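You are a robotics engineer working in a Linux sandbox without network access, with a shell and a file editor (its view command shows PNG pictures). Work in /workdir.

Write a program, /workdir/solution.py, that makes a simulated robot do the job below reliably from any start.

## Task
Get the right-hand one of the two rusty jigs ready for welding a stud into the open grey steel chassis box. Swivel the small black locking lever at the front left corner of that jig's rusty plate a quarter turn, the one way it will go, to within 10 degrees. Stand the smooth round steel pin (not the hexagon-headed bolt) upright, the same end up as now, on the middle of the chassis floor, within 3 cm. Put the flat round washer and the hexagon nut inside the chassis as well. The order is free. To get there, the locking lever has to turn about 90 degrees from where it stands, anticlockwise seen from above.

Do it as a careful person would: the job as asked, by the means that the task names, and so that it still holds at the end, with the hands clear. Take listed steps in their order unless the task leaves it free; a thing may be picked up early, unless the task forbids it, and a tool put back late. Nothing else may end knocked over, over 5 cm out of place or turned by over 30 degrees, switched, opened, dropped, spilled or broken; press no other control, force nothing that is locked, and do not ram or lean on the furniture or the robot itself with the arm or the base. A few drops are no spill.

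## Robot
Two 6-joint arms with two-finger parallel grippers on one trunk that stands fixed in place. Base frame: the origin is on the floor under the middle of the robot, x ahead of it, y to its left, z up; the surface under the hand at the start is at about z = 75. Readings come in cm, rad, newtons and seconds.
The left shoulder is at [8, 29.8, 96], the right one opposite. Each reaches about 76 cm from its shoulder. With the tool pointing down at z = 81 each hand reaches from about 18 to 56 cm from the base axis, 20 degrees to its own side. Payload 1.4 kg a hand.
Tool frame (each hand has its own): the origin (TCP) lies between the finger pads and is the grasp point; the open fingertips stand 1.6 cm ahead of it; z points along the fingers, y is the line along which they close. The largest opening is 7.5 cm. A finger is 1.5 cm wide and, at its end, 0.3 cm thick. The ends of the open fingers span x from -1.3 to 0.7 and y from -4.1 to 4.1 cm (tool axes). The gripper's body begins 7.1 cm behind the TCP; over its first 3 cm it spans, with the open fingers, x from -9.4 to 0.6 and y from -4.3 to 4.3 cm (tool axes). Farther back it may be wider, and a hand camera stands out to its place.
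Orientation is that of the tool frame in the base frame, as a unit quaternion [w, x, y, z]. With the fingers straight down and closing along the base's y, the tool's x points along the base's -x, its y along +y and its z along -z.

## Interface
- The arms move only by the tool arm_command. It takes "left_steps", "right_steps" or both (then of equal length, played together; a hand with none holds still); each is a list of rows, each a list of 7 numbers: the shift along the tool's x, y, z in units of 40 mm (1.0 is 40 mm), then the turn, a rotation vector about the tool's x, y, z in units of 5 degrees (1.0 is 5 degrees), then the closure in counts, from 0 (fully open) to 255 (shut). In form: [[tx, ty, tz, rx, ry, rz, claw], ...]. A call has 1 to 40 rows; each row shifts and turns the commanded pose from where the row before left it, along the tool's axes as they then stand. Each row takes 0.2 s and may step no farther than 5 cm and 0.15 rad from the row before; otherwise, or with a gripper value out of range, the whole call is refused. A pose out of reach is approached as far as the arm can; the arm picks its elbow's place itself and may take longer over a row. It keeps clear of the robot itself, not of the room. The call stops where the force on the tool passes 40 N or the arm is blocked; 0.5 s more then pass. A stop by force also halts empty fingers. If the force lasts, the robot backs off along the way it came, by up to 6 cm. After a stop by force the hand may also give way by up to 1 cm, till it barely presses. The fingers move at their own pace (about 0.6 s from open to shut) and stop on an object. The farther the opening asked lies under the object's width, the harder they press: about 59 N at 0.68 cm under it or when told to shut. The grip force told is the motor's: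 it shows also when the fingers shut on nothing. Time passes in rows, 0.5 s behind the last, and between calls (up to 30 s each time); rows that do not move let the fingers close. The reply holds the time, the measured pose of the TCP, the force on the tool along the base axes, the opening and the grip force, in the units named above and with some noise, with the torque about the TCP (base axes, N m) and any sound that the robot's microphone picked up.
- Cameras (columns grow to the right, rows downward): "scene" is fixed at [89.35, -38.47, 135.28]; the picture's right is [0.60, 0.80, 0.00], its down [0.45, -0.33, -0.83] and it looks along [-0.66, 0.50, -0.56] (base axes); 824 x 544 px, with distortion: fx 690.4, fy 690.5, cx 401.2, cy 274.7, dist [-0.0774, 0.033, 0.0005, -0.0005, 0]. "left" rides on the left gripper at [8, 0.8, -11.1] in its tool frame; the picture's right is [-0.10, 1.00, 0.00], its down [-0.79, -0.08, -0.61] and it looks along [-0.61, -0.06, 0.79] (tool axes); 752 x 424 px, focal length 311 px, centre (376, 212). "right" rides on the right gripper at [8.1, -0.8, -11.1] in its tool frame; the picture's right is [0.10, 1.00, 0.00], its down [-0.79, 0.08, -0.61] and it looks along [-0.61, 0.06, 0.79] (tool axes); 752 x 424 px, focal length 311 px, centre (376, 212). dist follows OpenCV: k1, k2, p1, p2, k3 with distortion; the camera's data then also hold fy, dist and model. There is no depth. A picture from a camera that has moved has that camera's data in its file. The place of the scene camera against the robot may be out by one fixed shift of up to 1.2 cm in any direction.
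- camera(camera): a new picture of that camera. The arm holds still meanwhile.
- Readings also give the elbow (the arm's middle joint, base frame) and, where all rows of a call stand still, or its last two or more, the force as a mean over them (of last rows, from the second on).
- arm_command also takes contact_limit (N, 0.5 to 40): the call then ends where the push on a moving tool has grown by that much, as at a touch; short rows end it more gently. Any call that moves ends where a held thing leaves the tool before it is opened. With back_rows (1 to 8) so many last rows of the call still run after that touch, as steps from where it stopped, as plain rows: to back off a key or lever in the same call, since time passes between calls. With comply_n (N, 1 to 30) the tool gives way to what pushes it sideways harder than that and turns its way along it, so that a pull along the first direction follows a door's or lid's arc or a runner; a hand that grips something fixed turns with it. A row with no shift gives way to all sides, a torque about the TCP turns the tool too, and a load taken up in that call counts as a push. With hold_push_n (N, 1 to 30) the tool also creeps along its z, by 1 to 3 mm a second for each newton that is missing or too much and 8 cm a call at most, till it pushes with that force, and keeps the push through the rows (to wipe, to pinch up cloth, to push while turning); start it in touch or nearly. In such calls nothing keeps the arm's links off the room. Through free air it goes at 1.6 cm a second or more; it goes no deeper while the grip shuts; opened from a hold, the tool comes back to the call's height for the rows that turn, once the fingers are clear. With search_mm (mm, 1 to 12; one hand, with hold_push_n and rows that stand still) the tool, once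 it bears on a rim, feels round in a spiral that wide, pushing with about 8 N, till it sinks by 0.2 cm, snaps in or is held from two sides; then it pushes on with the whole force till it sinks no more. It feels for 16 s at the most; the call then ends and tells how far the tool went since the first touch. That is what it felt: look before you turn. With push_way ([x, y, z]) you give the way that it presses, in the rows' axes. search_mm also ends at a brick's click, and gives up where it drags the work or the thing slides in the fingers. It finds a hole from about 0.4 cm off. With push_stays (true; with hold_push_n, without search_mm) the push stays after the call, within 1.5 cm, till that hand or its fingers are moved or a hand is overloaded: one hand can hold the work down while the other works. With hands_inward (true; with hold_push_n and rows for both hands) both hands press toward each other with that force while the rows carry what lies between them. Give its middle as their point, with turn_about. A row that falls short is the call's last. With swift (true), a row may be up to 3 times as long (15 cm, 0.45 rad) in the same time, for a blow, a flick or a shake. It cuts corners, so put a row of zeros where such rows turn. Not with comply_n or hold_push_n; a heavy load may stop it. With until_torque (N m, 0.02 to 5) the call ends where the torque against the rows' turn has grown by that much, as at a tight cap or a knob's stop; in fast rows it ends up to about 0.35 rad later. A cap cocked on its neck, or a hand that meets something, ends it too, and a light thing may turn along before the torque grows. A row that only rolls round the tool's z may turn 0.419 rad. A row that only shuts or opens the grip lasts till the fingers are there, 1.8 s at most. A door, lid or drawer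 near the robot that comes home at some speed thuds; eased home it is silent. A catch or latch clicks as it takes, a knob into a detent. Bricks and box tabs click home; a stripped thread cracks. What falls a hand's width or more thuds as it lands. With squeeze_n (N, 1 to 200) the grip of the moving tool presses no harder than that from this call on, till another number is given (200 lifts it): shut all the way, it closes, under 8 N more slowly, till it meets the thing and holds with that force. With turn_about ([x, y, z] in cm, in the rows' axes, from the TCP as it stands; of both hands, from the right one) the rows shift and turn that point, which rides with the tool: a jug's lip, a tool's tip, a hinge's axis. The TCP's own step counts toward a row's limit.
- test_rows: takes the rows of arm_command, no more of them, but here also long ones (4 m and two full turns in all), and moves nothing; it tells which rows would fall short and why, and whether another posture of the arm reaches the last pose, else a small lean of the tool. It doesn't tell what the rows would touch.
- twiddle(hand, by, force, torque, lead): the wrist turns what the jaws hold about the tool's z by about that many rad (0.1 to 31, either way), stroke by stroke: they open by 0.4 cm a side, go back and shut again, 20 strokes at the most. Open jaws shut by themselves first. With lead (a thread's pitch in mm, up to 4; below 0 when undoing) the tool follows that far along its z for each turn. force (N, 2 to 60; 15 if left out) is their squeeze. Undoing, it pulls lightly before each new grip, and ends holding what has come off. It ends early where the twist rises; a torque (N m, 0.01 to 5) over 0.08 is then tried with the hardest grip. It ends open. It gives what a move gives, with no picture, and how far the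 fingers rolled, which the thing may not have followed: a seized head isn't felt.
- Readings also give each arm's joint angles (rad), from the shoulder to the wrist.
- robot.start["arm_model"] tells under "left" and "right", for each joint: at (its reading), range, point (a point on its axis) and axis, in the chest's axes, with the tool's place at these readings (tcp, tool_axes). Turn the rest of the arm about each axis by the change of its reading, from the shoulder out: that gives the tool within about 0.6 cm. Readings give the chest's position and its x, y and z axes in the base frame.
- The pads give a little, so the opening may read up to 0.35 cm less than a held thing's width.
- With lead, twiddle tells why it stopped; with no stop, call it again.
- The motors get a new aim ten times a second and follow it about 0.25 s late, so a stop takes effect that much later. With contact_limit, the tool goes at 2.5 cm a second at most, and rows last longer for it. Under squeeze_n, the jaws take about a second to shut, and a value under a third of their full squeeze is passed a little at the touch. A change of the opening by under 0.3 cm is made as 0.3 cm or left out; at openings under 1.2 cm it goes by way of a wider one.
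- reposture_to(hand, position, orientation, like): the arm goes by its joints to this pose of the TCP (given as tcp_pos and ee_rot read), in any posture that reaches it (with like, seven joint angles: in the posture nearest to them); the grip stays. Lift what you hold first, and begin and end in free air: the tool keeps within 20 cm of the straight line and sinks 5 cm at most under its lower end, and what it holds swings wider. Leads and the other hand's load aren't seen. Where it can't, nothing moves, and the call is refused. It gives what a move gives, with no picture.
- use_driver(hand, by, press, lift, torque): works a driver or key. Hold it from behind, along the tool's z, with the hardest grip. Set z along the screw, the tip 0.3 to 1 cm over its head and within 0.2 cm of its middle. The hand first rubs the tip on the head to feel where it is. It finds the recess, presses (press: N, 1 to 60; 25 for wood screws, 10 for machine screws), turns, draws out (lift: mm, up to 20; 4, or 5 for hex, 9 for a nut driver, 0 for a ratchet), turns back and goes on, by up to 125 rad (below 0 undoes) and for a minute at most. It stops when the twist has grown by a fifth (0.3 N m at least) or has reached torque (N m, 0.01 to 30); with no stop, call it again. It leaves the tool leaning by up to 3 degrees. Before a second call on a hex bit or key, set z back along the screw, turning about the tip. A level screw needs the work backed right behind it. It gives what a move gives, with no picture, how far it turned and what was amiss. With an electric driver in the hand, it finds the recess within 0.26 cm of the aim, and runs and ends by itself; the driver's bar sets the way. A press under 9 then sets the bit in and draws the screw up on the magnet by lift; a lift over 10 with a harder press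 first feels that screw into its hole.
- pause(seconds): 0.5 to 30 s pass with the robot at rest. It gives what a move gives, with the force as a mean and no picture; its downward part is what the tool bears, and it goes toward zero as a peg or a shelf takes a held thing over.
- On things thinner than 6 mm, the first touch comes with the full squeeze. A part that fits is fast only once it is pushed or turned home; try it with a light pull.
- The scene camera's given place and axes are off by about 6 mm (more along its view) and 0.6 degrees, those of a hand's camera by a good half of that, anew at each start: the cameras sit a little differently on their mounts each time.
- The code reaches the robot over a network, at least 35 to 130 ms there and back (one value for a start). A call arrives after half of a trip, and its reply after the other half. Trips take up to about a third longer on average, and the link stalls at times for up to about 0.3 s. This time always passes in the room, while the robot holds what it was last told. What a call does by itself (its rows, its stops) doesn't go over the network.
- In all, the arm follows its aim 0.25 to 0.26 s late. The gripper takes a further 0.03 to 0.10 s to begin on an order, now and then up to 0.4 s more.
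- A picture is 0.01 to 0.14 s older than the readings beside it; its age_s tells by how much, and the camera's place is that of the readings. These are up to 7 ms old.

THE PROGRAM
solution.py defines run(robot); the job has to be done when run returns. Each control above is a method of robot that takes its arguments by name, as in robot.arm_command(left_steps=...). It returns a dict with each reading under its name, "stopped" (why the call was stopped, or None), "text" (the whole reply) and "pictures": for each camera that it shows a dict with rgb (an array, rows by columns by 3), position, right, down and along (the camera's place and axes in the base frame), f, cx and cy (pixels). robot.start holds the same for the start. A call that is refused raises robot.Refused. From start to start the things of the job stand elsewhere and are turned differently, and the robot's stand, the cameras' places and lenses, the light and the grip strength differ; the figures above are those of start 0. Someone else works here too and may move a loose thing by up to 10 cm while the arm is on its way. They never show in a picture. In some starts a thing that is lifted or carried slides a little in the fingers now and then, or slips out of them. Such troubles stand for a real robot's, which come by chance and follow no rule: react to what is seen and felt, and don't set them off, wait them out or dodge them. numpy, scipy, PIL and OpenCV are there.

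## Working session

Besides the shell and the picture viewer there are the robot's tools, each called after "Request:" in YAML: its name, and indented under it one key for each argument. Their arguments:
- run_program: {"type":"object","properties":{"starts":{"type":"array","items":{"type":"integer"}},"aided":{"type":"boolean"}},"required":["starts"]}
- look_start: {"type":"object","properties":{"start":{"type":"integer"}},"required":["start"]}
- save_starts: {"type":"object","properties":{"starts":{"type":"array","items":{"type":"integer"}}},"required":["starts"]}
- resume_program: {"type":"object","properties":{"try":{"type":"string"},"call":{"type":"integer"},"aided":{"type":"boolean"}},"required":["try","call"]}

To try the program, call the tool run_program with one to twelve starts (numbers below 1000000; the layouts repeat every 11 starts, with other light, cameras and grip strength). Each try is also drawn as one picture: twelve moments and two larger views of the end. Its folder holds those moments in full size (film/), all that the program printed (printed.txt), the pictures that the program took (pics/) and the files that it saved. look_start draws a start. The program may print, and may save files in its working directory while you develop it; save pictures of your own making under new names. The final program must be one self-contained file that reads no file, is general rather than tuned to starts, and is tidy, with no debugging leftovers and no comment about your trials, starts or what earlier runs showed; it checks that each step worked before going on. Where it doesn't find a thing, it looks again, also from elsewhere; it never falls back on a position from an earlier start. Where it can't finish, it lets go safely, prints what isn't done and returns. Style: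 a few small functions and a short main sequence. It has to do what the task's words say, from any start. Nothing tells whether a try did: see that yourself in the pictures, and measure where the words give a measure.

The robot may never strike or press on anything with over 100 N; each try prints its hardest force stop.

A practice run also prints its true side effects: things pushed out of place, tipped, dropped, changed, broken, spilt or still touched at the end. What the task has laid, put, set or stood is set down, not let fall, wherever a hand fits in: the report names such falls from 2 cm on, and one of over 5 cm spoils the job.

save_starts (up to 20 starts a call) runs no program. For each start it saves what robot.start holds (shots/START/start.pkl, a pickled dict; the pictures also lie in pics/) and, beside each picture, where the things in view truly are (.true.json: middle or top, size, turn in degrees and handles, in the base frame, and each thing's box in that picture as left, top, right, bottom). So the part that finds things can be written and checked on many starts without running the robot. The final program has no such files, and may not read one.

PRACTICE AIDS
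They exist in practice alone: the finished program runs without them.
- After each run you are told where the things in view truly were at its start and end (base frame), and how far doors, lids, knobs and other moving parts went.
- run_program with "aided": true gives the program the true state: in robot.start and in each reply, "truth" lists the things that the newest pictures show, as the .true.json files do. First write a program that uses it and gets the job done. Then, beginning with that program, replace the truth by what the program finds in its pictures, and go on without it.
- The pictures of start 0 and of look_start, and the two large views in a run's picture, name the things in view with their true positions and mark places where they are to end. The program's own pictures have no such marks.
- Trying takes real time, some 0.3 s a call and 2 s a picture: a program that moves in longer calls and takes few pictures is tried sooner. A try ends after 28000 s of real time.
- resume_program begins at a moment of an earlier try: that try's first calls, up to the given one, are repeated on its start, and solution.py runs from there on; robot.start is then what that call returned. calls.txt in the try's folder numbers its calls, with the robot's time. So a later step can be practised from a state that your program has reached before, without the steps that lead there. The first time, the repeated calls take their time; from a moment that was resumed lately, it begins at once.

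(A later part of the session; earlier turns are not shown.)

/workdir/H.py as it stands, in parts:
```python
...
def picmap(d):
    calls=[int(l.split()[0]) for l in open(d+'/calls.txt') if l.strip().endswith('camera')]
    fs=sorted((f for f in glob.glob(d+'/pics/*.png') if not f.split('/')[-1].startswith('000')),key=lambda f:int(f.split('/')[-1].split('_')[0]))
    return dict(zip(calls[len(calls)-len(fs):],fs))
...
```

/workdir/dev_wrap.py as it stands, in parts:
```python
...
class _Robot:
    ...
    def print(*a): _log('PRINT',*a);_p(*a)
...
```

```bash
cd /workdir && cat src/e_bench.py src/f_job.py; cat dev_wrap.py; cat H.py; cat t19.py; cat t16.py
```

```text
# ---- The bench

# Blocks to keep clear of, as (x from, x to, y from, y to, top).
JIG_BLOCKS = [(-1, 40, -38, 11.7, 0), (-2.6, 40, 2.7, 17.2, -4.1), (-2.6, 40, -43, -31, -4.1),   # plates
              (-1.3, 1.3, -1.3, 1.3, 3.2), (0.2, 4.9, 1.5, 2, 6.9), (6, 7, -8, -7, 4.5),         # post, stops
              (-2.3, 3.3, -24.3, -23.4, 5), (1.4, 4, -31, -24.8, 3),
              (-11, -6, -9, -7, -3), (-6, 6, -9, -7, 2.3), (-11, 0, 26, 28.5, -4.3),             # leads
              (8.1, 15, 4.4, 11, 7), (9.8, 18, 6.2, 9.2, 13), (5, 20, -38, -31, 11.7), (-7.5, 5.5, 31.7, 55, 3.6)]         # clamps, pedal
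WALLS = [(-7.8, -7, -16.8, 16.8, 6.7), (7.5, 7.8, -16.8, 16.8, 9),
         (-7.8, 7.8, 16.5, 16.8, 9), (-7.8, 7.8, -16.8, -16.5, 9)]
TRUNK = [(-15, 16.2, -43, 43, 87.4)]
BULK = {"pin": (-0.9, 0.9, -0.9, 0.9, 5.8), "nut": (-0.9, 0.9, -0.9, 0.9, 0.9), "washer": (-1.2, 1.2, -1.2, 1.2, 0.3)}
LEAST_MATCH = {"washer": 0.55, "nut": 0.45, "pin": 0.38}


def within(pose, points):
    """Points of the base frame in a thing's own axes."""
    return (points - pose[:3]) @ spin(UP * pose[3])


def overlook(arm, spot, height, tilt):
    """Bring the hand to where its camera has a spot in view."""
    yaw = arm.bearing(spot)
    arm.move([beside(np.r_[spot[:2], height, yaw], -9, 0)], facing(yaw, tilt))


class Bench:
    """Where the jig, its lever, the chassis and the loose things are, as seen from all round."""

    def __init__(self, robot, arms, sidestep):
        views = []
        for arm in arms:
            for y in (0.3 * arm.base[1], 0.8 * arm.base[1]):
                arm.move([(21, y + sidestep, TRAVEL)], facing(0, 0))
                views.append(arm.look())
            arm.park()
        everywhere = grid((35, 8, PLATE, 0), (15, 22, 1, 0), 0.5)
        sightings = [find([view], [JIG], everywhere, (0.3, 0.3, 0.3, 0)) for view in views]
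        sightings = [pose for pose, match in sightings if match > 0.4]
        if not sightings:
            raise Trouble("the jig is not to be seen")
        self.jig = np.r_[np.median(sightings, 0)[:2], PLATE, 0]
        views.append(View(robot.camera(camera="scene")["pictures"]["scene"]))
        views[-1].level(0.04, False)
        self.marks = moved(JIG, np.eye(3), self.jig[:3])
        for view in views:
            view.align(self.marks, 3)
        self.find_chassis(views, beside(self.jig, 15, -13), 0)
        self.marks += moved(CHASSIS, spin(UP * self.chassis[3]), self.chassis[:3])
        for arm in arms:
            overlook(arm, self.chassis, TRAVEL, 0)
            views.append(arm.look(self.marks))
            arm.park()
        self.find_lever(views)
        self.find_things(views)

    def find_chassis(self, views, near, rise):
        tries = [grid((*near, yaw), (11, 11, rise, 0), 0.5) for yaw in np.arange(-0.6, 0.61, 0.05)]
        pose, match = find(views, [CHASSIS], np.concatenate(tries), (0.3, 0.3, 0.3 * rise, 0.02))
        if match < 0.35:
            raise Trouble("the chassis is not to be seen")
        self.chassis = pose

    def find_lever(self, views):
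        self.lever, _ = find(views, [HANDLE], grid(self.jig + (0, 0, 0, 2.36), (0, 0, 0, 1), 0.02), (0, 0, 0, 0.02))

    def find_things(self, views):
        tries = grid(self.jig + (8, -3, 0, 0), (19, 42, 0, 0), 0.3)
        tries[:, 2] = self.ground(tries[:, :3])
        tries[:, 3] = np.random.default_rng(0).uniform(0, np.pi / 3, len(tries))
        self.things = {}
        for name, least in LEAST_MATCH.items():
            pose, match = find(views, SHAPES[name], tries, (0.15, 0.15, 0.03, 0.3))
            if match > least:
                self.things[name] = pose
                tries = tries[np.linalg.norm(tries[:, :2] - pose[:2], axis=1) > 1.6]

    def ground(self, points):
        """The height of the surface under each point."""
        x, y, _ = within(self.jig, points).T
        plates = [(x > x0) & (x < x1) & (y > y0) & (y < y1) for x0, x1, y0, y1, _ in JIG_BLOCKS[:3]]
        return np.select([self.inside(points), *plates], [FLOOR, *(PLATE + b[4] for b in JIG_BLOCKS[:3])], TABLE)

    def inside(self, points):
        return (abs(within(self.chassis, points)[..., :2]) < (7.6, 16.6)).all(-1)

    def room(self, points, name, foot):
        """How far the points stay from everything that rises above the height foot, but for one thing."""
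        groups = [(self.jig, JIG_BLOCKS), (self.chassis, WALLS), (self.lever, [(0, 3.7, -0.4, 0.4, 3.1)]),
                  (np.zeros(4), TRUNK)] + [(pose, [BULK[n]]) for n, pose in self.things.items() if n != name]
        gaps = []
        for pose, blocks in groups:
            x, y, z = within(pose, points).T
            gaps += [np.max([x0 - x, x - x1, y0 - y, y - y1, z - top], 0).min()
                     for x0, x1, y0, y1, top in blocks if pose[2] + top > foot + 0.15]
        return min(gaps)

    def done(self):
        """The parts of the job that the pictures show as done."""
        done = {name for name, pose in self.things.items() if self.inside(pose[:3])}
        if "pin" in done and np.linalg.norm(self.things["pin"][:2] - self.chassis[:2]) > 2.3:
            done.remove("pin")
        if abs(self.lever[3] - np.pi) < np.radians(7):
            done.add("lever")
        return done


# ---- The job

STEPS = ("pin", "nut", "washer", "lever")
# How each thing is held: its width, the height of the grip above its foot, that point in the tool's axes.
GRIPS = {"pin": (1.6, 5.3, (-0.35, 0, 0.5)),
         "nut": (1.6, 0, (-0.15, 0, 1.6)),
         "washer": (2.4, 0, (-0.15, 0, 1.6))}
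# A finger along the tool's z: how far back its x reaches, and its thickness.
FINGER = [(1.6, -0.4, 0.3), (0.8, -1.2, 0.5), (0, -1.8, 0.7), (-1.5, -2.9, 1), (-3.3, -4.3, 1.6),
          (-4.8, -6.3, 2.3), (-6.3, -9.4, 2.3)]
BODY = np.r_[grid((-4.4, 0, -7.1), (5, 4.5, 0), 1.1), grid((8.7, 0, -12), (2, 2, 2), 2),
             grid((-5, 0, -14), (7, 3.5, 0), 3.5)]
TILTS = np.radians(np.arange(0, 41, 5))


def hand(gap):
    """Points all over the hand, in the tool's axes."""
    return np.r_[BODY, [(0, 0, 1.6)], [(x, side * (gap / 2 + out), z) for z, back, thick in FINGER
                        for x in np.linspace(back, 0.6, 6) for out in (0, thick) for side in (1, -1)]]


def tcp_for(name, pose, axes):
    _, height, point = GRIPS[name]
    return pose[:3] + UP * height - axes @ point


def stance(arm, bench, name, pose, tilts, flats=False):
    """The best way for an arm to hold a thing at a pose, as (merit, yaw, tilt)."""
    points, bearing, ways = hand(GRIPS[name][0] + 1.3), arm.bearing(pose), []
    for yaw in bearing + np.radians(np.arange(-95, 96, 5)):
        for tilt in tilts:
            axes = facing(yaw, tilt)
            room = bench.room(tcp_for(name, pose, axes) + points @ axes.T, name, pose[2])
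            askew = flats * abs(np.sin(3 * (yaw - pose[3])))
            failed = sum(np.exp(-(((np.r_[pose[:2], yaw] - way) / (2, 2, 0.4)) ** 2).sum()) for way in arm.tried)
            ways.append((-4 * np.exp(-room / 0.5) - 0.6 * askew - 0.3 * abs(yaw - bearing) - tilt - failed
                         - 0.02 * np.linalg.norm(pose[:2] - arm.base[:2]), yaw, tilt))
    for merit, yaw, tilt in sorted(ways, reverse=True):
        axes = facing(yaw, tilt)
        if merit > -8 and all(arm.solve(tcp_for(name, pose, axes) + UP * z, axes, 0.1) is not None for z in (0, 2)):
            return merit, yaw, tilt
    return -np.inf, 0, 0


def sight(arm, bench, name, pose, rise):
    """Find a thing anew from close by, within rise of the height it was thought to have."""
    view = arm.look(bench.marks if rise else None)
    tries = grid(pose, (0.9 + 2 * rise, 0.9 + 2 * rise, rise, 0.3), 0.15)
    pose, match = find([view], SHAPES[name], tries, (0.1, 0.1, rise / 3, 0.1))
    if match < (0.4 if rise else 0.25):
        raise Trouble(f"the {name} is no longer where it was")
    return pose


def straddle(arm, bench, name, pose, axes):
    """Set the fingertips on the ground on both sides of a flat thing."""
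    for _ in range(4):
        if not arm.sink(tcp_for(name, pose, axes), axes, 1.2):
            raise Trouble(f"there is no ground beside the {name}")
        ground = arm.pose()[0][2] - tcp_for(name, pose, axes)[2]
        pose = sight(arm, bench, name, pose + (0, 0, ground, 0), 0)
        if (abs((arm.pose()[0] - tcp_for(name, pose, axes)) @ axes) < (0.15, 0.35, 1)).all():
            return
        arm.move([tcp_for(name, pose, axes) + 1.5 * UP], axes)
    raise Trouble(f"the fingers do not get round the {name}")


def pick(arm, bench, name, axes):
    """Close in on a thing, finding it anew on the way down, and grip it."""
    pose = bench.things[name]
    x, y, _ = tcp_for(name, pose, axes)
    arm.move([(x, y, TRAVEL), (x, y, CLEAR)], axes)
    arm.look(bench.marks)
    arm.grip(GRIPS[name][0] + 1.3)
    for height in (5, 2.2) if name == "pin" else (9, 3):
        arm.settle(tcp_for(name, pose, axes) + UP * height, axes, 0.1 * height)
        pose = bench.things[name] = sight(arm, bench, name, pose, 0.3)
    if name != "pin":
        straddle(arm, bench, name, pose, axes)
    elif arm.sink(tcp_for(name, pose, axes), axes):
        raise Trouble("something is in the way of the pin")
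    arm.grip(0, squeeze_n=25)
    arm.grip(0, squeeze_n=200)
    if not holds(arm, name):
        raise Trouble(f"the fingers missed the {name}")


def holds(arm, name):
    return arm.gap == 0 and abs(arm.read("opening") - GRIPS[name][0]) < 0.45


def lift(arm, name):
    arm.rise(tcp_for(name, UP * CLEAR, arm.pose()[1])[2])


def put(arm, name, pose, axes):
    """Set the held thing down, let go and lift the hand."""
    tcp = tcp_for(name, pose, axes)
    arm.move([(*tcp[:2], z) for z in np.linspace(arm.pose()[0][2], tcp[2] + 2.5, 4)], axes)
    if not arm.sink(tcp, axes, 2):
        raise Trouble(f"there is no ground under the {name}")
    if not holds(arm, name):
        raise Trouble(f"the {name} has left the hand")
    arm.play([(arm.aim + arm.read("joint angles")) / 2])
    for wider in (0.6, 2) if name == "pin" else (0.8,):
        arm.grip(GRIPS[name][0] + wider)
    arm.rise()


def goal(arm, bench, name, tilts):
    """Where a thing is to go (the pin in the middle, the others clear of it): merit, yaw, tilt, pose."""
    places = [(0, 0)] if name == "pin" else [(-2.5, y) for y in (-11, -7, 7, 11)]
    spots = [np.r_[beside(bench.chassis, x, y, FLOOR - PLATE), 0] for x, y in places]
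    return max(((*stance(arm, bench, name, spot, tilts), spot) for spot in spots), key=lambda way: way[0])


def bring(arms, bench, name):
    """Take a thing from where it is into the chassis."""
    if name not in bench.things:
        raise Trouble(f"the {name} is not to be seen")
    ways = []
    for arm in arms:
        least = goal(arm, bench, name, TILTS)[2] + 0.05 if name == "pin" else 0
        ways.append((*stance(arm, bench, name, bench.things[name], TILTS[TILTS >= least], name != "washer"), arm))
    merit, yaw, tilt, arm = max(ways, key=lambda way: way[0])
    tilts = [tilt] if name == "pin" else TILTS
    fit, *end, spot = goal(arm, bench, name, tilts)
    if min(merit, fit) == -np.inf:
        raise Trouble(f"neither hand can bring the {name}")
    arm.tried.append(np.r_[bench.things[name][:2], yaw])
    pick(arm, bench, name, facing(yaw, tilt))
    try:
        lift(arm, name)
        overlook(arm, spot, arm.pose()[0][2], tilt)
        view = arm.look(bench.marks)
        if view.match([CHASSIS], bench.chassis[None]) < 0.35:
            bench.find_chassis([view], bench.chassis[:3], 0)
            fit, *end, spot = goal(arm, bench, name, tilts)
        put(arm, name, spot, facing(*end))
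    finally:
        if holds(arm, name):
            lift(arm, name)
            put(arm, name, bench.things[name], facing(yaw, tilt))
    bench.things[name] = spot
    arm.park()


def turn_lever(arm, bench):
    """Reach behind the handle with the left finger and draw it round to its stop."""
    axes, gap = facing(*np.radians([10, 20])), 5.0

    def tcp_at(angle):
        behind = beside(np.r_[bench.jig[:3], angle], 2.8, -0.45, 2.67)
        return behind - axes @ (0.6, gap / 2, 0.3)

    arm.move([(*tcp_at(np.pi / 2)[:2], TRAVEL), tcp_at(np.pi / 2) + UP * 7], axes)
    bench.find_lever([arm.look(bench.marks)])
    start, arm.gap = bench.lever[3] - 0.2, gap
    arm.settle(tcp_at(start) + UP * 6, axes, 0.2)
    if arm.sink(tcp_at(start), axes):
        raise Trouble("the finger does not get behind the lever")
    for angle in np.arange(start, np.pi + 0.45, 0.1):
        arm.steer(tcp_at(angle), axes)
        if np.linalg.norm(arm.read("ft_force")) > (12 if angle > np.pi else 25):
            break
    arm.settle(tcp_at(angle - 0.5), axes, 0.3)
    arm.rise()
    arm.park()


def run(robot):
    arms = [Arm(robot, "left"), Arm(robot, "right")]
    undone, finished, setbacks = STEPS, set(), []
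    for rounds_left in range(9, -1, -1):
        name = None
        try:
            for arm in arms:
                arm.withdraw()
            bench = Bench(robot, arms, sidestep=5 * np.sin(1.4 * rounds_left))
            undone = [name for name in STEPS if name not in finished & bench.done()]
            if not (undone and rounds_left):
                break
            for name in sorted(undone, key=lambda name: setbacks.count(name) // 3):
                turn_lever(arms[0], bench) if name == "lever" else bring(arms, bench, name)
                finished.add(name)
        except (Trouble, robot.Refused) as trouble:
            print(trouble)
            setbacks.append(name)
    print("Not done: " + ", ".join(undone) if undone else "The jig is ready.")




# ======== development wrapper
import pickle, time, traceback, sys
np.set_printoptions(precision=2, suppress=True, linewidth=220)
_L=[]; _V=[]; _C={'n':0,'truth':None}
def _log(*a): _L.append('%3d '%_C['n']+' '.join(str(round(float(x),2)) if isinstance(x,(float,np.floating)) else str(x) for x in a))
def _name(shape):
    for k,v in SHAPES.items():
        if v is shape: return k
    for k in ('JIG','CHASSIS','HANDLE','FINGERS'):
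        if globals()[k] is shape[0]: return k
    return 'other'
def _wrap(owner,name,after):
    f=owner[name] if isinstance(owner,dict) else getattr(owner,name)
    def g(*a,**k):
        r=f(*a,**k);after(r,*a,**k);return r
    if isinstance(owner,dict): owner[name]=g
    else: setattr(owner,name,g)
def _af(r,views,shape,tries,step,*a,**k):
    _log('find',_name(shape),r[0],r[1],np.array([v.match(shape,r[0][None])[0] for v in views]) if len(views)>1 else '')
    _V.append((_C['n'],_name(shape),shape if _name(shape)=='other' else None,r,[(getattr(v,'_n',0),v.place.copy(),v.axes.copy()) for v in views]))
_wrap(globals(),'find',_af)
_wrap(View,'__init__',lambda r,s,p:setattr(s,'_n',_C['n']))
_wrap(View,'align',lambda r,s,m,*a:_log('align',r,s.match([m],np.zeros((1,4)))[0]))
_wrap(Arm,'look',lambda r,s,*a,**k:_log('look',s.side,'tcp',s.pose()[0],'shift',s.shift,'twist',Rotation.from_matrix(s.twist).as_rotvec(degrees=True)))
_wrap(Arm,'steer',lambda r,s,tcp,axes,*a,**k:_log('  steer',np.array(tcp),'off',s.pose()[0]-tcp,Rotation.from_matrix(s.pose()[1]@axes.T).as_rotvec(degrees=True).round(1),'F',s.read('ft_force')))
_wrap(Arm,'sink',lambda r,s,*a,**k:_log('sink',r))
_wrap(Arm,'grip',lambda r,s,g,**k:_log('grip',float(g),'->',s.read('opening'),s.read('finger_force'),s.pose()[0]))
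_wrap(globals(),'stance',lambda r,arm,b,n,p,*a,**k:_log('stance',arm.side,n,p,r[0],np.degrees(r[1:3])))
_J=[]
_pl=Arm.play
def _play(s,path,*a,**k):
    a0,q0=s.aim,s.read('joint angles');r=_pl(s,path,*a,**k);_J.append((_C['n'],s.side,a0,q0,s.aim,s.read('joint angles'),s.read('ft_force')))
    if sys._getframe(1).f_code.co_name=='sink': _log('  press',s.pose()[0],s.read('ft_force'))
    return r
Arm.play=_play
def truthposes(truth):
    T={t['name']:t for t in truth[::-1] if t.get('centre',[0,0])[1]>-60};o={}
    if 'locking lever' in T: p=T['locking lever']['pivot'];o['jig']=np.array([p[0],p[1],80,0.])
    for n,k in (('steel chassis','chassis'),('stop pin','pin'),('nut','nut'),('washer','washer'),('bolt','bolt')):
        if n in T:
            t=T[n];c=t['centre'];o[k]=np.array([c[0],c[1],t['foot_top_z'][0],np.radians(t.get('yaw',0)+(90 if k=='chassis' else 0))])
    return o
def quick(robot,sides=(0,1)):
    arms=[Arm(robot,'left'),Arm(robot,'right')];T=truthposes(robot.start['truth'])
    b=Bench.__new__(Bench);b.jig=T['jig'];b.chassis=T['chassis'];b.lever=b.jig+(0,0,0,np.pi/2);b.things={k:T[k] for k in SHAPES if k in T}
    b.marks=moved(JIG,np.eye(3),b.jig[:3])+moved(CHASSIS,spin(UP*b.chassis[3]),b.chassis[:3])
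    for a in arms: a.rise();a.park()
    for i in sides: a=arms[i];a.move([(21,.3*a.base[1],TRAVEL)],facing(0,0));a.look(b.marks);a.park()
    return arms,b
_run=run
class _Robot:
    def __init__(s,r): s.r=r;s.start=r.start;s.Refused=r.Refused
    def __getattr__(s,k):
        def g(**a):
            _C['n']+=1;r=getattr(s.r,k)(**a)
            if r.get('stopped'): _log('STOPPED',r['stopped'])
            for l in r['text'].split('\n'):
                if 'sound' in l or 'heard' in l: _log('TEXT',l)
            if k=='camera' and r.get('truth'):
                T={t['name']:t for t in r['truth'][::-1]}
                for n in('stop pin','nut','washer','locking lever','steel chassis','bolt'):
                    if n in T:
                        t=T[n];d=str({q:t[q] for q in t if q in('centre','yaw','now','foot_top_z','tilt','up','size')})
                        if _C.get(n)!=d and t.get('centre',[0,0])[1]>-60: _C[n]=d;_log('TRUTH',n,d)
            return r
        return g
def run(robot):
    global print
    import builtins;_p=builtins.print
    def print(*a): _log('PRINT',*a);_p(*a)
    t=time.time()
    try: _run(_Robot(robot))
    except Exception: print(traceback.format_exc())
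    _log('real',time.time()-t)
    open('log.txt','w').write('\n'.join(_L)+'\n');pickle.dump((_V,_J),open('finds.pkl','wb'))
import glob,pickle,time,sys
exec(''.join(open(f).read()+'\n' for f in sorted(glob.glob('/workdir/src/*.py'))))
np.set_printoptions(precision=2,suppress=True,linewidth=200)
def truthposes(truth):
    T={t['name']:t for t in truth[::-1]};o={}
    if 'locking lever' in T: p=T['locking lever']['pivot'];o['jig']=np.array([p[0],p[1],80,0.])
    for n,k in (('steel chassis','chassis'),('stop pin','pin'),('nut','nut'),('washer','washer'),('bolt','bolt')):
        if n in T:
            t=T[n];c=t['centre'];o[k]=np.array([c[0],c[1],t['foot_top_z'][0],np.radians(t.get('yaw',0)+(90 if k=='chassis' else 0))])
    return o
def full(view,items):
    im=view.rgb[...,::-1].copy()
    for model,pose in items:
        u,d,vis=view.trace(model,np.array([pose]))
        for p in u[0][vis[0]]:
            if abs(p)<2000: cv2.circle(im,(int(p.real*16),int(p.imag*16)),14,(0,0,255),-1,16,4)
    return im
def crop(view,model,pose,S=200,pad=1.4):
    u,d,vis=view.trace(model,np.array([pose]));u=u[0][vis[0]];u=np.c_[u.real,u.imag];c=(u.min(0)+u.max(0))/2;s=int(min(np.ptp(u,axis=0).max()*pad+8,400))
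    c=np.clip(c,0,900)
    im=cv2.resize(cv2.getRectSubPix(view.rgb[...,::-1].copy(),(s,s),tuple(map(float,c))),(S,S),interpolation=cv2.INTER_CUBIC)
    for p in (u-c)*S/s+(S-1)/2:
        if abs(p).max()<2000: cv2.circle(im,tuple((p*16).astype(int)),12,(0,0,255),-1,16,4)
    return im
def sheet(ims,cols,out,scale=1):
    h=max(i.shape[0] for i in ims);w=max(i.shape[1] for i in ims)
    M=np.zeros(((len(ims)+cols-1)//cols*h,cols*w,3),np.uint8)
    for k,i in enumerate(ims): M[k//cols*h:k//cols*h+i.shape[0],k%cols*w:k%cols*w+i.shape[1]]=i
    cv2.imwrite(out,cv2.resize(M,None,fx=scale,fy=scale,interpolation=cv2.INTER_AREA))
def picmap(d):
    calls=[int(l.split()[0]) for l in open(d+'/calls.txt') if l.strip().endswith('camera')]
    fs=sorted((f for f in glob.glob(d+'/pics/*.png') if not f.split('/')[-1].startswith('000')),key=lambda f:int(f.split('/')[-1].split('_')[0]))
    return dict(zip(calls[len(calls)-len(fs):],fs))
import json
def loadpic(f):
    c=json.load(open(f[:-4]+'.json'));c['rgb']=cv2.imread(f)[...,::-1].copy();return c
def surveys(d,limit=99):
    V,J=pickle.load(open(d+'/finds.pkl','rb'));M=picmap(d);k=0
    for n,name,_,r,vs in V:
        if name=='CHASSIS': ch=r[0]
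        if name=='HANDLE' and len(vs)>1:
            views=[]
            for c,pl,ax in vs:
                v=View(loadpic(M[c]));v.axes=ax;v.level(0.0,'scene' not in M[c]);v.place,v.axes=pl,ax;views.append(v)
            b=Bench.__new__(Bench);b.jig=r[0]*(1,1,1,0);b.chassis=ch;b.lever=r[0]
            yield n,b,views
            k+=1
            if k>=limit: return
from H import *
ims=[]
for d,lim in (('015_start107',4),('015_start109',4),('015_start100',1),('015_start108',1),('015_start101',1),('015_start106',1),*((f'008_start{i}',1) for i in (0,1,2,3,4,6,7,8,9,10))):
  for n,b,views in surveys('runs/'+d,lim):
    t0=time.time()
    tries=np.concatenate([v.sticks(h+.6) for v in views for h in (TABLE,PLATE)])
    tries=tries[(abs(within(b.jig,tries[:,:3])[:,:2]-(6,-3))<(17,35)).all(1)]
    tries=np.repeat(tries,40,0);tries[:,:2]+=np.random.default_rng(0).normal(0,.5,(len(tries),2));tries[:,2]=b.ground(tries[:,:3])
    print(d,n,len(tries),end='')
    for k in range(3):
        p,m=find(views,lying,tries,(.2,.2,.1,.05))
        tries=tries[np.linalg.norm(tries[:,:2]-p[:2],axis=1)>2.5]
        ms=np.array([v.match(lying,p[None])[0] for v in views]);o=[thread(views[i],p)*100 for i in np.argsort(-ms)[:3]]
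        if len(ims)<36: ims.append(crop(views[ms.argmax()],line(*SHANK,5)+ring(.8,.8,6,at=(2.4,0)),p,150))
        print(' |',(p-b.jig).round(1),'%.2f'%m,np.round(o,1),end='')
    print()
sheet(ims,9,'v/a.png')
from H import *
import json
class R: pass
def setup(n):
    st=pickle.load(open(f'shots/{n}/start.pkl','rb'));r=R();r.start=st
    tr=[]
    for f in glob.glob(f'shots/{n}/pics/*.true.json'):
        d=json.load(open(f));tr+=d if isinstance(d,list) else d['things']
    tr=[t for t in tr if t.get('centre',[0,0])[1]>-60]
    T=truthposes(tr);arms=[Arm(r,s) for s in('left','right')]
    b=Bench.__new__(Bench);b.jig=T['jig'];b.chassis=T['chassis'];b.lever=b.jig+(0,0,0,np.pi/2);b.things={k:T[k] for k in SHAPES if k in T}
    return arms,b,T
if __name__=='__main__':
  for n in (0,1,2,3,4,6,7,8,9,10):
    arms,b,T=setup(n)
    if n==9: b.things.setdefault('pin',np.array([20.3,0,75,0]))
    print(n,'jig',b.jig[:2],'bolt',(T['bolt']-b.jig)[:2] if 'bolt' in T else None)
    for name in ('pin','nut','washer'):
        if name not in b.things: continue
        o=[];t0=time.time()
        for arm in arms:
            g=goal(arm,b,name,TILTS)
            least=g[2]+.05 if name=='pin' else 0
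            m,y,t=stance(arm,b,name,b.things[name],TILTS[TILTS>=least],name!='washer');ax=facing(y,t)
            room=b.room(tcp_for(name,b.things[name],ax)+hand(GRIPS[name][0]+1.3)@ax.T,name,75)
            o.append('%s m%.1f y%.0f t%.0f room %.1f ask %.0f put(%.1f %.0f %.0f)'%(arm.side[0],m,np.degrees(y),np.degrees(t),room,(np.degrees(y-b.things[name][3])+30)%60-30,g[0],*np.degrees(g[1:3])))
        print(' ',name,(b.things[name]-b.jig)[:2],*o)
        b.things[name]=g[3]
```

```bash
cd /workdir && ls runs | tail -30; ls runs/015_start109 runs/015_start109/film; cat runs/015_start109/printed.txt; cat x2.py; cat fl.py; cat cr.py
```

```text
004_start9
005_start0
006_start1
006_start3
006_start6
007_start6
008_start0
008_start1
008_start10
008_start2
008_start3
008_start4
008_start6
008_start7
008_start8
008_start9
009_start9
010_start9
011_start2
012_start2
013_start2
014_start6
015_start100
015_start101
015_start106
015_start107
015_start108
015_start109
016_start107
017_start107
runs/015_start109:
calls.txt
film
film.png
finds.pkl
log.txt
pics
printed.txt
solution.py

runs/015_start109/film:
00_0s.png
01_32s.png
02_69s.png
03_108s.png
04_156s.png
05_224s.png
06_275s.png
07_371s.png
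08_475s.png
09_618s.png
10_661s.png
11_724s.png
the right arm was stopped: stopped in row 8 (right hand): the held thing left the tool; the commanded pose is now the measured one
the pin is not to be seen
the pin is not to be seen
the right arm was stopped: out of reach
the nut is no longer where it was
the right arm was stopped: out of reach
the pin is not to be seen
the pin is not to be seen
solution.py:157: RuntimeWarning: overflow encountered in cast
  rows, poses = np.float32(outline), np.float32(poses - (*self.place, 0))
solution.py:161: RuntimeWarning: invalid value encountered in add
  u, v, depth = (a * x + b * y + c * z for a, b, c in camera)
solution.py:166: RuntimeWarning: invalid value encountered in divide
  normal /= abs(normal) + 1e-6
solution.py:168: RuntimeWarning: invalid value encountered in multiply
  return pixel, normal, side.real * x + side.imag * y + rows[:, 8] * z <= 0
solution.py:168: RuntimeWarning: invalid value encountered in add
  return pixel, normal, side.real * x + side.imag * y + rows[:, 8] * z <= 0
solution.py:160: RuntimeWarning: overflow encountered in cast
  camera = np.float32(self.lens @ self.axes.T)
solution.py:162: RuntimeWarning: invalid value encountered in multiply
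  du, dv, deeper = (a * way.real + b * way.imag + c * rows[:, 5] for a, b, c in camera)
solution.py:162: RuntimeWarning: invalid value encountered in add
  du, dv, deeper = (a * way.real + b * way.imag + c * rows[:, 5] for a, b, c in camera)
solution.py:164: RuntimeWarning: invalid value encountered in multiply
  pixel = (u + 1j * v) / depth
solution.py:164: RuntimeWarning: invalid value encountered in divide
  pixel = (u + 1j * v) / depth
numpy/linalg/_linalg.py:2431: RuntimeWarning: overflow encountered in det
  r = _umath_linalg.det(a, signature=signature)
solution.py:670: RuntimeWarning: overflow encountered in matmul
  _wrap(Arm,'look',lambda r,s,*a,**k:_log('look',s.side,'tcp',s.pose()[0],'shift',s.shift,'twist',Rotation.from_matrix(s.twist).as_rotvec(degrees=True)))
Traceback (most recent call last):
  File "solution.py", line 718, in run
    try: _run(_Robot(robot))
         ~~~~^^^^^^^^^^^^^^^
  File "solution.py", line 632, in run
    bench = Bench(robot, arms, sidestep=5 * np.sin(1.4 * rounds_left))
  File "solution.py", line 399, in __init__
    arm.park()
    ~~~~~~~~^^
  File "solution.py", line 287, in park
    self.move([(20, self.base[1], TRAVEL)], facing(0, 0))
    ~~~~~~~~~^^^^^^^^^^^^^^^^^^^^^^^^^^^^^^^^^^^^^^^^^^^^
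  File "solution.py", line 277, in move
    stopped = self.play([self.reach(point, axes) for point in points], pace)
                         ~~~~~~~~~~^^^^^^^^^^^^^
  File "solution.py", line 251, in reach
    joints = self.solve(np.array(tcp, float), spin(hinge * lean) @ axes)
  File "solution.py", line 239, in solve
    Rotation.from_matrix(axes @ (turn @ self.twist).T).as_rotvec()]
    ~~~~~~~~~~~~~~~~~~~~^^^^^^^^^^^^^^^^^^^^^^^^^^^^^^
  File "scipy/spatial/transform/_rotation.pyx", line 1143, in scipy.spatial.transform._rotation.Rotation.from_matrix
ValueError: Non-positive determinant (left-handed or null coordinate frame) in rotation matrix 0: [[ 9.85e+154  8.05e+155 -1.31e+155]
 [ 2.01e+156  1.64e+157 -2.67e+156]
 [-6.69e+155 -5.47e+156  8.89e+155]].

def _mk(robot,side):
    a=Arm.__new__(Arm);a.robot,a.side,a.reply=robot,side,robot.start
    a.model={k:np.array(v,float) for k,v in robot.start['arm_model'][side].items()};a.chest=np.array(robot.start['chest position']);a.base=a.chest+a.model['point'][0]
    a.aim,a.gap=a.read('joint angles'),0;a.shift,a.twist=np.zeros(3),np.eye(3);return a
def _run(robot):
    a=_mk(robot,'left')
    J={j[0]:j for j in pickle.load(open('/workdir/runs/008_start2/finds.pkl','rb'))[1]}
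    a.aim=J[112][4]
    a.play([J[113][4]],1.4,squeeze_n=SQ)
    for i in range(3):
        print(a.reply['time'],a.read('opening'),a.read('finger_force'))
        overlook(a,np.array([47,9.5,80.25,0]),95.6,0.0)
        print(a.reply['time'],a.read('opening'),a.read('finger_force'))
        print(a.play([J[113][4]]))
SQ=25
from H import *
ims=[]
for n in sys.argv[1:]:
    if '/' in n: d=n;M=picmap(d);continue
    im=cv2.imread(M[int(n)]);cv2.putText(im,d.split('/')[1]+' '+n,(4,14),0,.5,(0,255,255));ims.append(im if im.shape[0]>500 else im[:300])
sheet(ims,min(2,len(ims)),'v/m.png')
from H import *
ims=[]
for n in sys.argv[1:]:
    if '/' in n: d=n;M=picmap(d);continue
    f=M[int(n)];im=cv2.resize(cv2.imread(f)[90:250,296:456],None,fx=2.2,fy=2.2,interpolation=cv2.INTER_CUBIC)
    cv2.putText(im,d.split('/')[1]+' '+n,(4,14),0,.5,(0,255,255));ims.append(im)
sheet(ims,4 if len(ims)>6 or len(ims)==4 else min(3,len(ims)),'v/m.png')
```

View /workdir/start0/pics/000_scene.png

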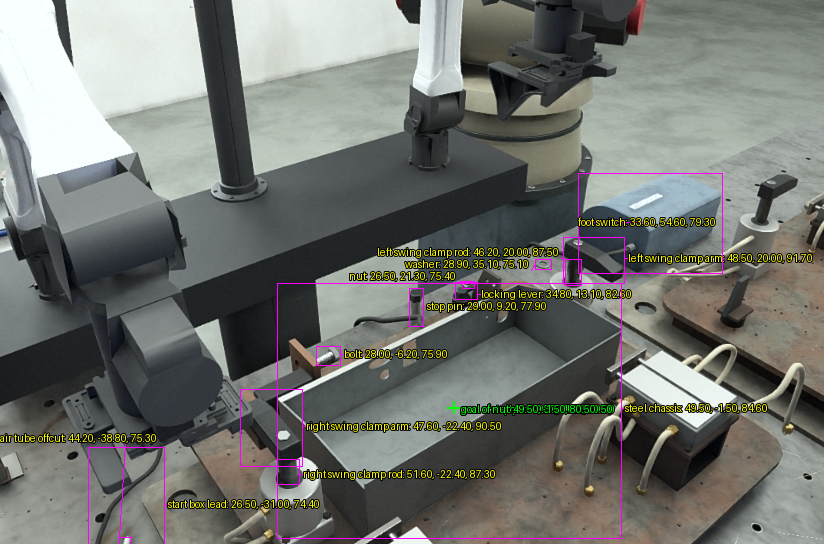

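```bash
cd /workdir && python3 - <<'E'
from H import *
for d in ('015_start107','015_start109'):
    print(list(picmap('runs/'+d).items())[7:20])
E
sed -n 1,140p runs/015_start109/log.txt | cut -c1-200
```

```text
[(25, 'runs/015_start107/pics/035_left.png'), (28, 'runs/015_start107/pics/039_left.png'), (30, 'runs/015_start107/pics/041_left.png'), (46, 'runs/015_start107/pics/062_left.png'), (48, 'runs/015_start107/pics/064_left.png'), (51, 'runs/015_start107/pics/068_right.png'), (53, 'runs/015_start107/pics/071_right.png'), (55, 'runs/015_start107/pics/073_scene.png'), (57, 'runs/015_start107/pics/076_left.png'), (60, 'runs/015_start107/pics/080_right.png'), (69, 'runs/015_start107/pics/091_left.png'), (71, 'runs/015_start107/pics/093_left.png'), (74, 'runs/015_start107/pics/097_right.png')]
[(25, 'runs/015_start109/pics/034_right.png'), (28, 'runs/015_start109/pics/038_right.png'), (30, 'runs/015_start109/pics/040_right.png'), (46, 'runs/015_start109/pics/060_left.png'), (48, 'runs/015_start109/pics/063_left.png'), (51, 'runs/015_start109/pics/067_right.png'), (53, 'runs/015_start109/pics/069_right.png'), (55, 'runs/015_start109/pics/071_scene.png'), (57, 'runs/015_start109/pics/074_left.png'), (60, 'runs/015_start109/pics/078_right.png'), (69, 'runs/015_start109/pics/089_left.png'), (71, 'runs/015_start109/pics/091_left.png'), (74, 'runs/015_start109/pics/095_right.png')]
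  0 find FINGERS [ 0.13 -0.09  0.33  0.  ] 0.74 
  0 find FINGERS [ 0.27 -0.19 -0.17  0.  ] 0.71 
  1 grip 7.5 -> 7.5 0.1 [ 28.17  18.09 103.35]
  4 grip 7.5 -> 7.5 0.0 [ 30.7  -30.19  88.46]
  8 TRUTH stop pin {'centre': [24.4, 3.7, 77.9], 'size': [1.9, 1.6, 5.8], 'yaw': 47.0, 'tilt': 0, 'foot_top_z': [75.0, 80.8]}
  8 TRUTH nut {'centre': [22.8, 14.9, 75.4], 'size': [1.9, 1.6, 0.8], 'yaw': -169.0, 'tilt': 0, 'foot_top_z': [75.0, 75.8]}
  8 TRUTH washer {'centre': [24.5, 29.1, 75.1], 'size': [2.4, 2.4, 0.3], 'yaw': -157.0, 'tilt': 0, 'foot_top_z': [75.0, 75.3]}
  8 TRUTH locking lever {'centre': [29.8, 8.1, 82.6], 'now': 0.0}
  8 TRUTH steel chassis {'centre': [44.5, -6.5, 84.6], 'size': [33.5, 15.5, 9.2], 'yaw': -90.0, 'tilt': 0, 'foot_top_z': [80.0, 89.2]}
  8 TRUTH bolt {'centre': [23.0, -6.6, 75.9], 'size': [5.8, 2.0, 1.7], 'yaw': -90.0, 'tilt': 0, 'foot_top_z': [75.0, 76.7]}
  8 look left tcp [20.79  9.56 99.92] shift [0. 0. 0.] twist [-1.44  0.13 -0.01]
 10 look left tcp [ 21.19  24.21 100.02] shift [0. 0. 0.] twist [-0.72  0.81  0.26]
 13 look right tcp [ 20.61  -9.09 100.02] shift [0. 0. 0.] twist [-0.23  3.39 -0.58]
 15 look right tcp [ 20.94 -23.68  99.87] shift [0. 0. 0.] twist [-2.1   2.92 -0.8 ]
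 16 find JIG [29.54  6.75 80.18  0.  ] 0.67 
 16 find JIG [29.69  7.14 80.05  0.  ] 0.65 
 16 find JIG [29.94  8.3  80.01  0.  ] 0.74 
 16 find JIG [30.04  7.5  79.96  0.  ] 0.66 
 17 align [ 0.28  0.57 -0.18] 0.67
 17 align [ 0.12  0.18 -0.03] 0.65
 17 align [-0.12 -0.97 -0.02] 0.74
 17 align [-0.21 -0.18  0.05] 0.66
 17 align [-0.59  0.91 -1.03] 0.49
 17 find CHASSIS [44.55 -6.58 80.   -0.  ] 0.65 [0.36 0.45 0.27 0.51 0.79]
 19 align [ 0.36  0.62 -0.11] 0.38
 19 look left tcp [ 38.27   0.38 100.08] shift [ 0.36  0.62 -0.11] twist [-0.64  1.48 -0.01]
 22 align [-0.01 -0.83  0.02] 0.54
 22 look right tcp [ 36.84 -12.22 100.11] shift [-0.01 -0.83  0.02] twist [-2.56  2.4  -0.63]
 23 find HANDLE [29.82  7.32 80.    1.59] 0.7 [0.68 0.61 0.71 0.65 0.15 0.01 0.47]
 23 find washer [24.59 29.13 74.94  0.  ] 0.93 [0.93 0.93 0.54 0.01 0.61 0.01 0.31]
 23 find nut [22.86 14.92 75.01  0.18] 0.76 [0.79 0.73 0.7  0.58 0.42 0.01 0.49]
 23 find pin [24.39  3.71 75.08  0.83] 0.79 [0.63 0.52 0.84 0.73 0.55 0.01 0.55]
 23 stance left pin [44.55 -6.58 80.25  0.  ] -1.34 [-43.49  15.  ]
 23 stance left pin [24.39  3.71 75.08  0.83] -1.48 [-75.03  20.  ]
 23 stance right pin [44.55 -6.58 80.25  0.  ] -1.0 [31.29  0.  ]
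 23 stance right pin [24.39  3.71 75.08  0.83] -1.37 [106.4   5. ]
 23 stance right pin [44.55 -6.58 80.25  0.  ] -1.04 [31.29  5.  ]
 25 align [ 0.25 -0.64 -0.43] 0.29
 25 look right tcp [24.95  2.83 93.85] shift [ 0.24 -1.47 -0.41] twist [-3.31  0.61 -0.52]
 26 grip 2.9 -> 2.94 0.1 [24.86  2.85 93.84]
 27   steer [24.5   3.33 85.84] off [-0.08 -0.31  0.08] [-0.   0.   0.1] F [0.6 0.4 1. ]
 28 align [ 0.18 -0.13  0.02] 0.21
 28 look right tcp [24.59  2.89 85.94] shift [ 0.42 -1.6  -0.39] twist [-3.42  0.58 -0.53]
 28 find pin [24.49  3.37 75.58  0.79] 0.83 
 29   steer [24.6   2.99 83.55] off [ 0.05  0.14 -0.08] [-0.2 -0.  -0.3] F [0.1 0.4 2.5]
 30 align [-0. -0.  0.] 0.14
 30 look right tcp [24.64  3.13 83.47] shift [ 0.42 -1.6  -0.39] twist [-3.41  0.69 -0.62]
 30 find pin [24.47  3.46 75.45  0.79] 0.88 
 31   steer [24.58  3.08 82.57] off [-0.08 -0.04 -0.11] [-0.   0.   0.1] F [ 0.3 -1.1  0.6]
 32   steer [24.58  3.08 81.96] off [-0.05  0.03  0.07] [0.1 0.  0.1] F [0.5 0.8 1.8]
 33   steer [24.58  3.08 81.7 ] off [-0.01 -0.07 -0.16] [-0.   0.   0.1] F [-0.9 -1.   1.8]
 34   steer [24.58  3.08 81.34] off [-0.02 -0.07  0.04] [-0.1  0.1  0. ] F [ 0.3 -1.8  1.6]
 35   steer [24.58  3.08 81.18] off [-0.14 -0.01 -0.06] [-0.3  0.2  0.1] F [-0.6 -3.4  1.3]
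 35 sink False
 36 grip 0.0 -> 1.58 23.6 [24.57  3.21 81.13]
 37 grip 0.0 -> 1.55 50.1 [24.55  3.23 81.13]
 38 STOPPED stopped in row 8 (right hand): the held thing left the tool; the commanded pose is now the measured one
 38 PRINT the right arm was stopped: stopped in row 8 (right hand): the held thing left the tool; the commanded pose is now the measured one
 39 grip 7.5 -> 7.5 0.1 [ 19.95  30.02 100.21]
 42 grip 0.6 -> 0.59 0.1 [24.65  2.93 90.53]
 46 TRUTH stop pin {'centre': [27.0, 5.0, 75.7], 'size': [1.9, 1.6, 5.8], 'yaw': 121.0, 'tilt': 87, 'foot_top_z': [74.4, 77.1]}
 46 look left tcp [ 20.72   4.23 100.26] shift [ 0.36  0.62 -0.11] twist [-1.81  0.13 -0.01]
 48 look left tcp [ 21.12  19.15 100.17] shift [ 0.36  0.62 -0.11] twist [-1.14  0.42  0.23]
 51 look right tcp [ 20.67 -14.2   99.9 ] shift [ 0.42 -1.6  -0.39] twist [-0.61  3.63 -0.9 ]
 53 look right tcp [ 21.2  -28.82 100.23] shift [ 0.42 -1.6  -0.39] twist [-2.47  2.32 -0.87]
 54 find JIG [29.8   7.41 80.06  0.  ] 0.76 
 54 find JIG [30.05  7.63 80.05  0.  ] 0.61 
 54 find JIG [30.23  6.66 79.71  0.  ] 0.72 
 54 find JIG [30.56  5.74 79.61  0.  ] 0.59 
 55 align [ 0.35 -0.38 -0.07] 0.76
 55 align [ 0.09 -0.59 -0.04] 0.61
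 55 align [-0.09  0.37  0.29] 0.72
 55 align [-0.42  1.3   0.38] 0.59
 55 align [-0.54  0.48 -0.93] 0.5
 55 find CHASSIS [44.81 -6.87 80.    0.  ] 0.67 [0.32 0.42 0.26 0.52 0.81]
 57 align [ 0.26 -0.32 -0.06] 0.37
 57 look left tcp [ 38.45  -1.03 100.29] shift [ 0.62  0.31 -0.17] twist [-0.67  1.48  0.08]
 60 align [-0.15  0.33  0.47] 0.52
 60 look right tcp [ 36.94 -11.27 100.78] shift [ 0.27 -1.27  0.08] twist [-2.5   2.86 -0.57]
 61 find HANDLE [30.14  7.03 80.    1.58] 0.68 [0.61 0.26 0.7  0.66 0.14 0.01 0.54]
 61 find washer [24.85 28.83 75.1   0.5 ] 0.93 [0.95 0.9  0.7  0.01 0.61 0.01 0.82]
 61 find nut [23.15 14.64 75.07  0.18] 0.76 [0.77 0.76 0.71 0.4  0.48 0.01 0.47]
 61 find pin [ 31.02 -24.24  79.98   0.36] 0.3 [0.13 0.02 0.35 0.01 0.01 0.26 0.01]
 61 PRINT the pin is not to be seen
 62 grip 7.5 -> 7.5 0.1 [ 20.02  30.05 100.31]
 65 grip 7.5 -> 7.47 0.0 [ 20.08 -30.1  100.28]
 69 look left tcp [20.8   7.53 99.97] shift [ 0.62  0.31 -0.17] twist [-1.77  0.05 -0.06]
 71 look left tcp [ 21.2   22.09 100.23] shift [ 0.62  0.31 -0.17] twist [-0.96  0.39  0.28]
 74 look right tcp [ 20.85 -11.18 100.22] shift [ 0.27 -1.27  0.08] twist [-0.14  3.44 -0.87]
 76 look right tcp [ 21.19 -26.   100.17] shift [ 0.27 -1.27  0.08] twist [-1.97  2.72 -0.86]
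 77 find JIG [30.17  7.14 79.97  0.  ] 0.72 
 77 find JIG [30.42  7.38 79.96  0.  ] 0.65 
 77 find JIG [30.19  7.11 80.21  0.  ] 0.73 
 77 find JIG [30.38  6.13 80.    0.  ] 0.65 
 78 align [ 0.13 -0.02  0.02] 0.72
 78 align [-0.14 -0.24  0.05] 0.65
 78 align [ 0.1   0.01 -0.2 ] 0.73
 78 align [-0.09  1.   -0.  ] 0.65
 78 align [-0.27  0.68 -0.99] 0.49
 78 find CHASSIS [44.99 -6.77 80.    0.  ] 0.67 [0.27 0.45 0.36 0.54 0.8 ]
 80 align [ 0.17  0.13 -0.  ] 0.38
 80 look left tcp [ 38.53   0.05 100.23] shift [ 0.79  0.43 -0.17] twist [-0.77  1.53  0.04]
 83 align [ 0.08  0.05 -0.02] 0.55
 83 look right tcp [ 37.04 -11.57 100.26] shift [ 0.35 -1.22  0.06] twist [-2.53  2.54 -0.65]
 84 find HANDLE [30.29  7.12 80.    1.58] 0.7 [0.62 0.56 0.71 0.68 0.13 0.01 0.56]
 84 find washer [25.01 28.93 75.12  0.44] 0.93 [0.95 0.9  0.84 0.01 0.58 0.01 0.77]
 84 find nut [23.32 14.75 74.99  0.2 ] 0.76 [0.8  0.73 0.71 0.59 0.44 0.01 0.48]
 84 find pin [ 31.15 -23.5   79.95  -0.21] 0.3 [0.3  0.04 0.02 0.01 0.09 0.3  0.01]
 84 PRINT the pin is not to be seen
 85 grip 7.5 -> 7.5 0.0 [ 20.1   29.98 100.29]
 88 grip 7.5 -> 7.47 0.2 [ 19.87 -30.09 100.17]
 92 look left tcp [ 20.66  13.35 100.05] shift [ 0.79  0.43 -0.17] twist [-1.28  0.34 -0.05]
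 94 look left tcp [ 21.24  28.32 100.41] shift [ 0.79  0.43 -0.17] twist [-0.41  0.68  0.24]
 97 look right tcp [ 20.92  -5.05 100.24] shift [ 0.35 -1.22  0.06] twist [ 0.64  3.25 -0.72]
 99 look right tcp [ 21.22 -19.81 100.  ] shift [ 0.35 -1.22  0.06] twist [-1.22  3.34 -0.93]
100 find JIG [30.38  7.26 79.97  0.  ] 0.68 
100 find JIG [30.58  7.67 79.83  0.  ] 0.68 
100 find JIG [30.24  7.27 80.22  0.  ] 0.65 
100 find JIG [30.4   6.65 80.13  0.  ] 0.74 
101 align [0.01 0.   0.02] 0.68
101 align [-0.18 -0.42  0.16] 0.68
101 align [ 0.14 -0.01 -0.21] 0.65
101 align [-0.01  0.61 -0.13] 0.74
101 align [-0.25  0.82 -0.9 ] 0.5
101 find CHASSIS [45.07 -6.63 80.   -0.  ] 0.67 [0.39 0.51 0.28 0.44 0.83]
103 align [ 0.06  0.13 -0.  ] 0.39
103 look left tcp [ 38.66  -0.2  100.32] shift [ 0.85  0.56 -0.18] twist [-0.78  1.35  0.01]
106 align [ 0.07  0.16 -0.02] 0.54
106 look right tcp [ 37.23 -11.31 100.25] shift [ 0.43 -1.06  0.04] twist [-2.46  2.54 -0.7 ]
107 find HANDLE [30.39  7.26 80.    1.57] 0.64 [0.57 0.61 0.62 0.65 0.1  0.01 0.45]
107 find washer [25.14 29.09 74.93  1.29] 0.95 [0.95 0.95 0.72 0.28 0.67 0.01 0.5 ]
107 find nut [23.42 14.85 74.99  0.09] 0.76 [0.77 0.7  0.75 0.49 0.45 0.01 0.49]
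107 find pin [ 32.32 -23.28  80.01   0.57] 0.31 [0.35 0.01 0.06 0.03 0.09 0.26 0.01]
107 stance left nut [23.42 14.85 74.99  0.09] -1.37 [-95.98   0.  ]
107 stance right nut [23.42 14.85 74.99  0.09] -1.32 [68.77  0.  ]
107 stance right nut [ 42.56 -17.63  80.25   0.  ] -1.6 [-1.29 10.  ]
107 stance right nut [ 42.56 -13.63  80.25   0.  ] -1.21 [-0.86 10.  ]
107 stance right nut [42.58  0.37 80.25  0.  ] -1.43 [-0.29 10.  ]
107 stance right nut [42.58  4.37 80.25  0.  ] -1.93 [-1.78 10.  ]
109 align [ 0.66 -0.56 -0.61] 0.26
```

```bash
cd /workdir && python3 fl.py runs/015_start109 46 51 runs/015_start107 46 48
```

```text
(no output)
```

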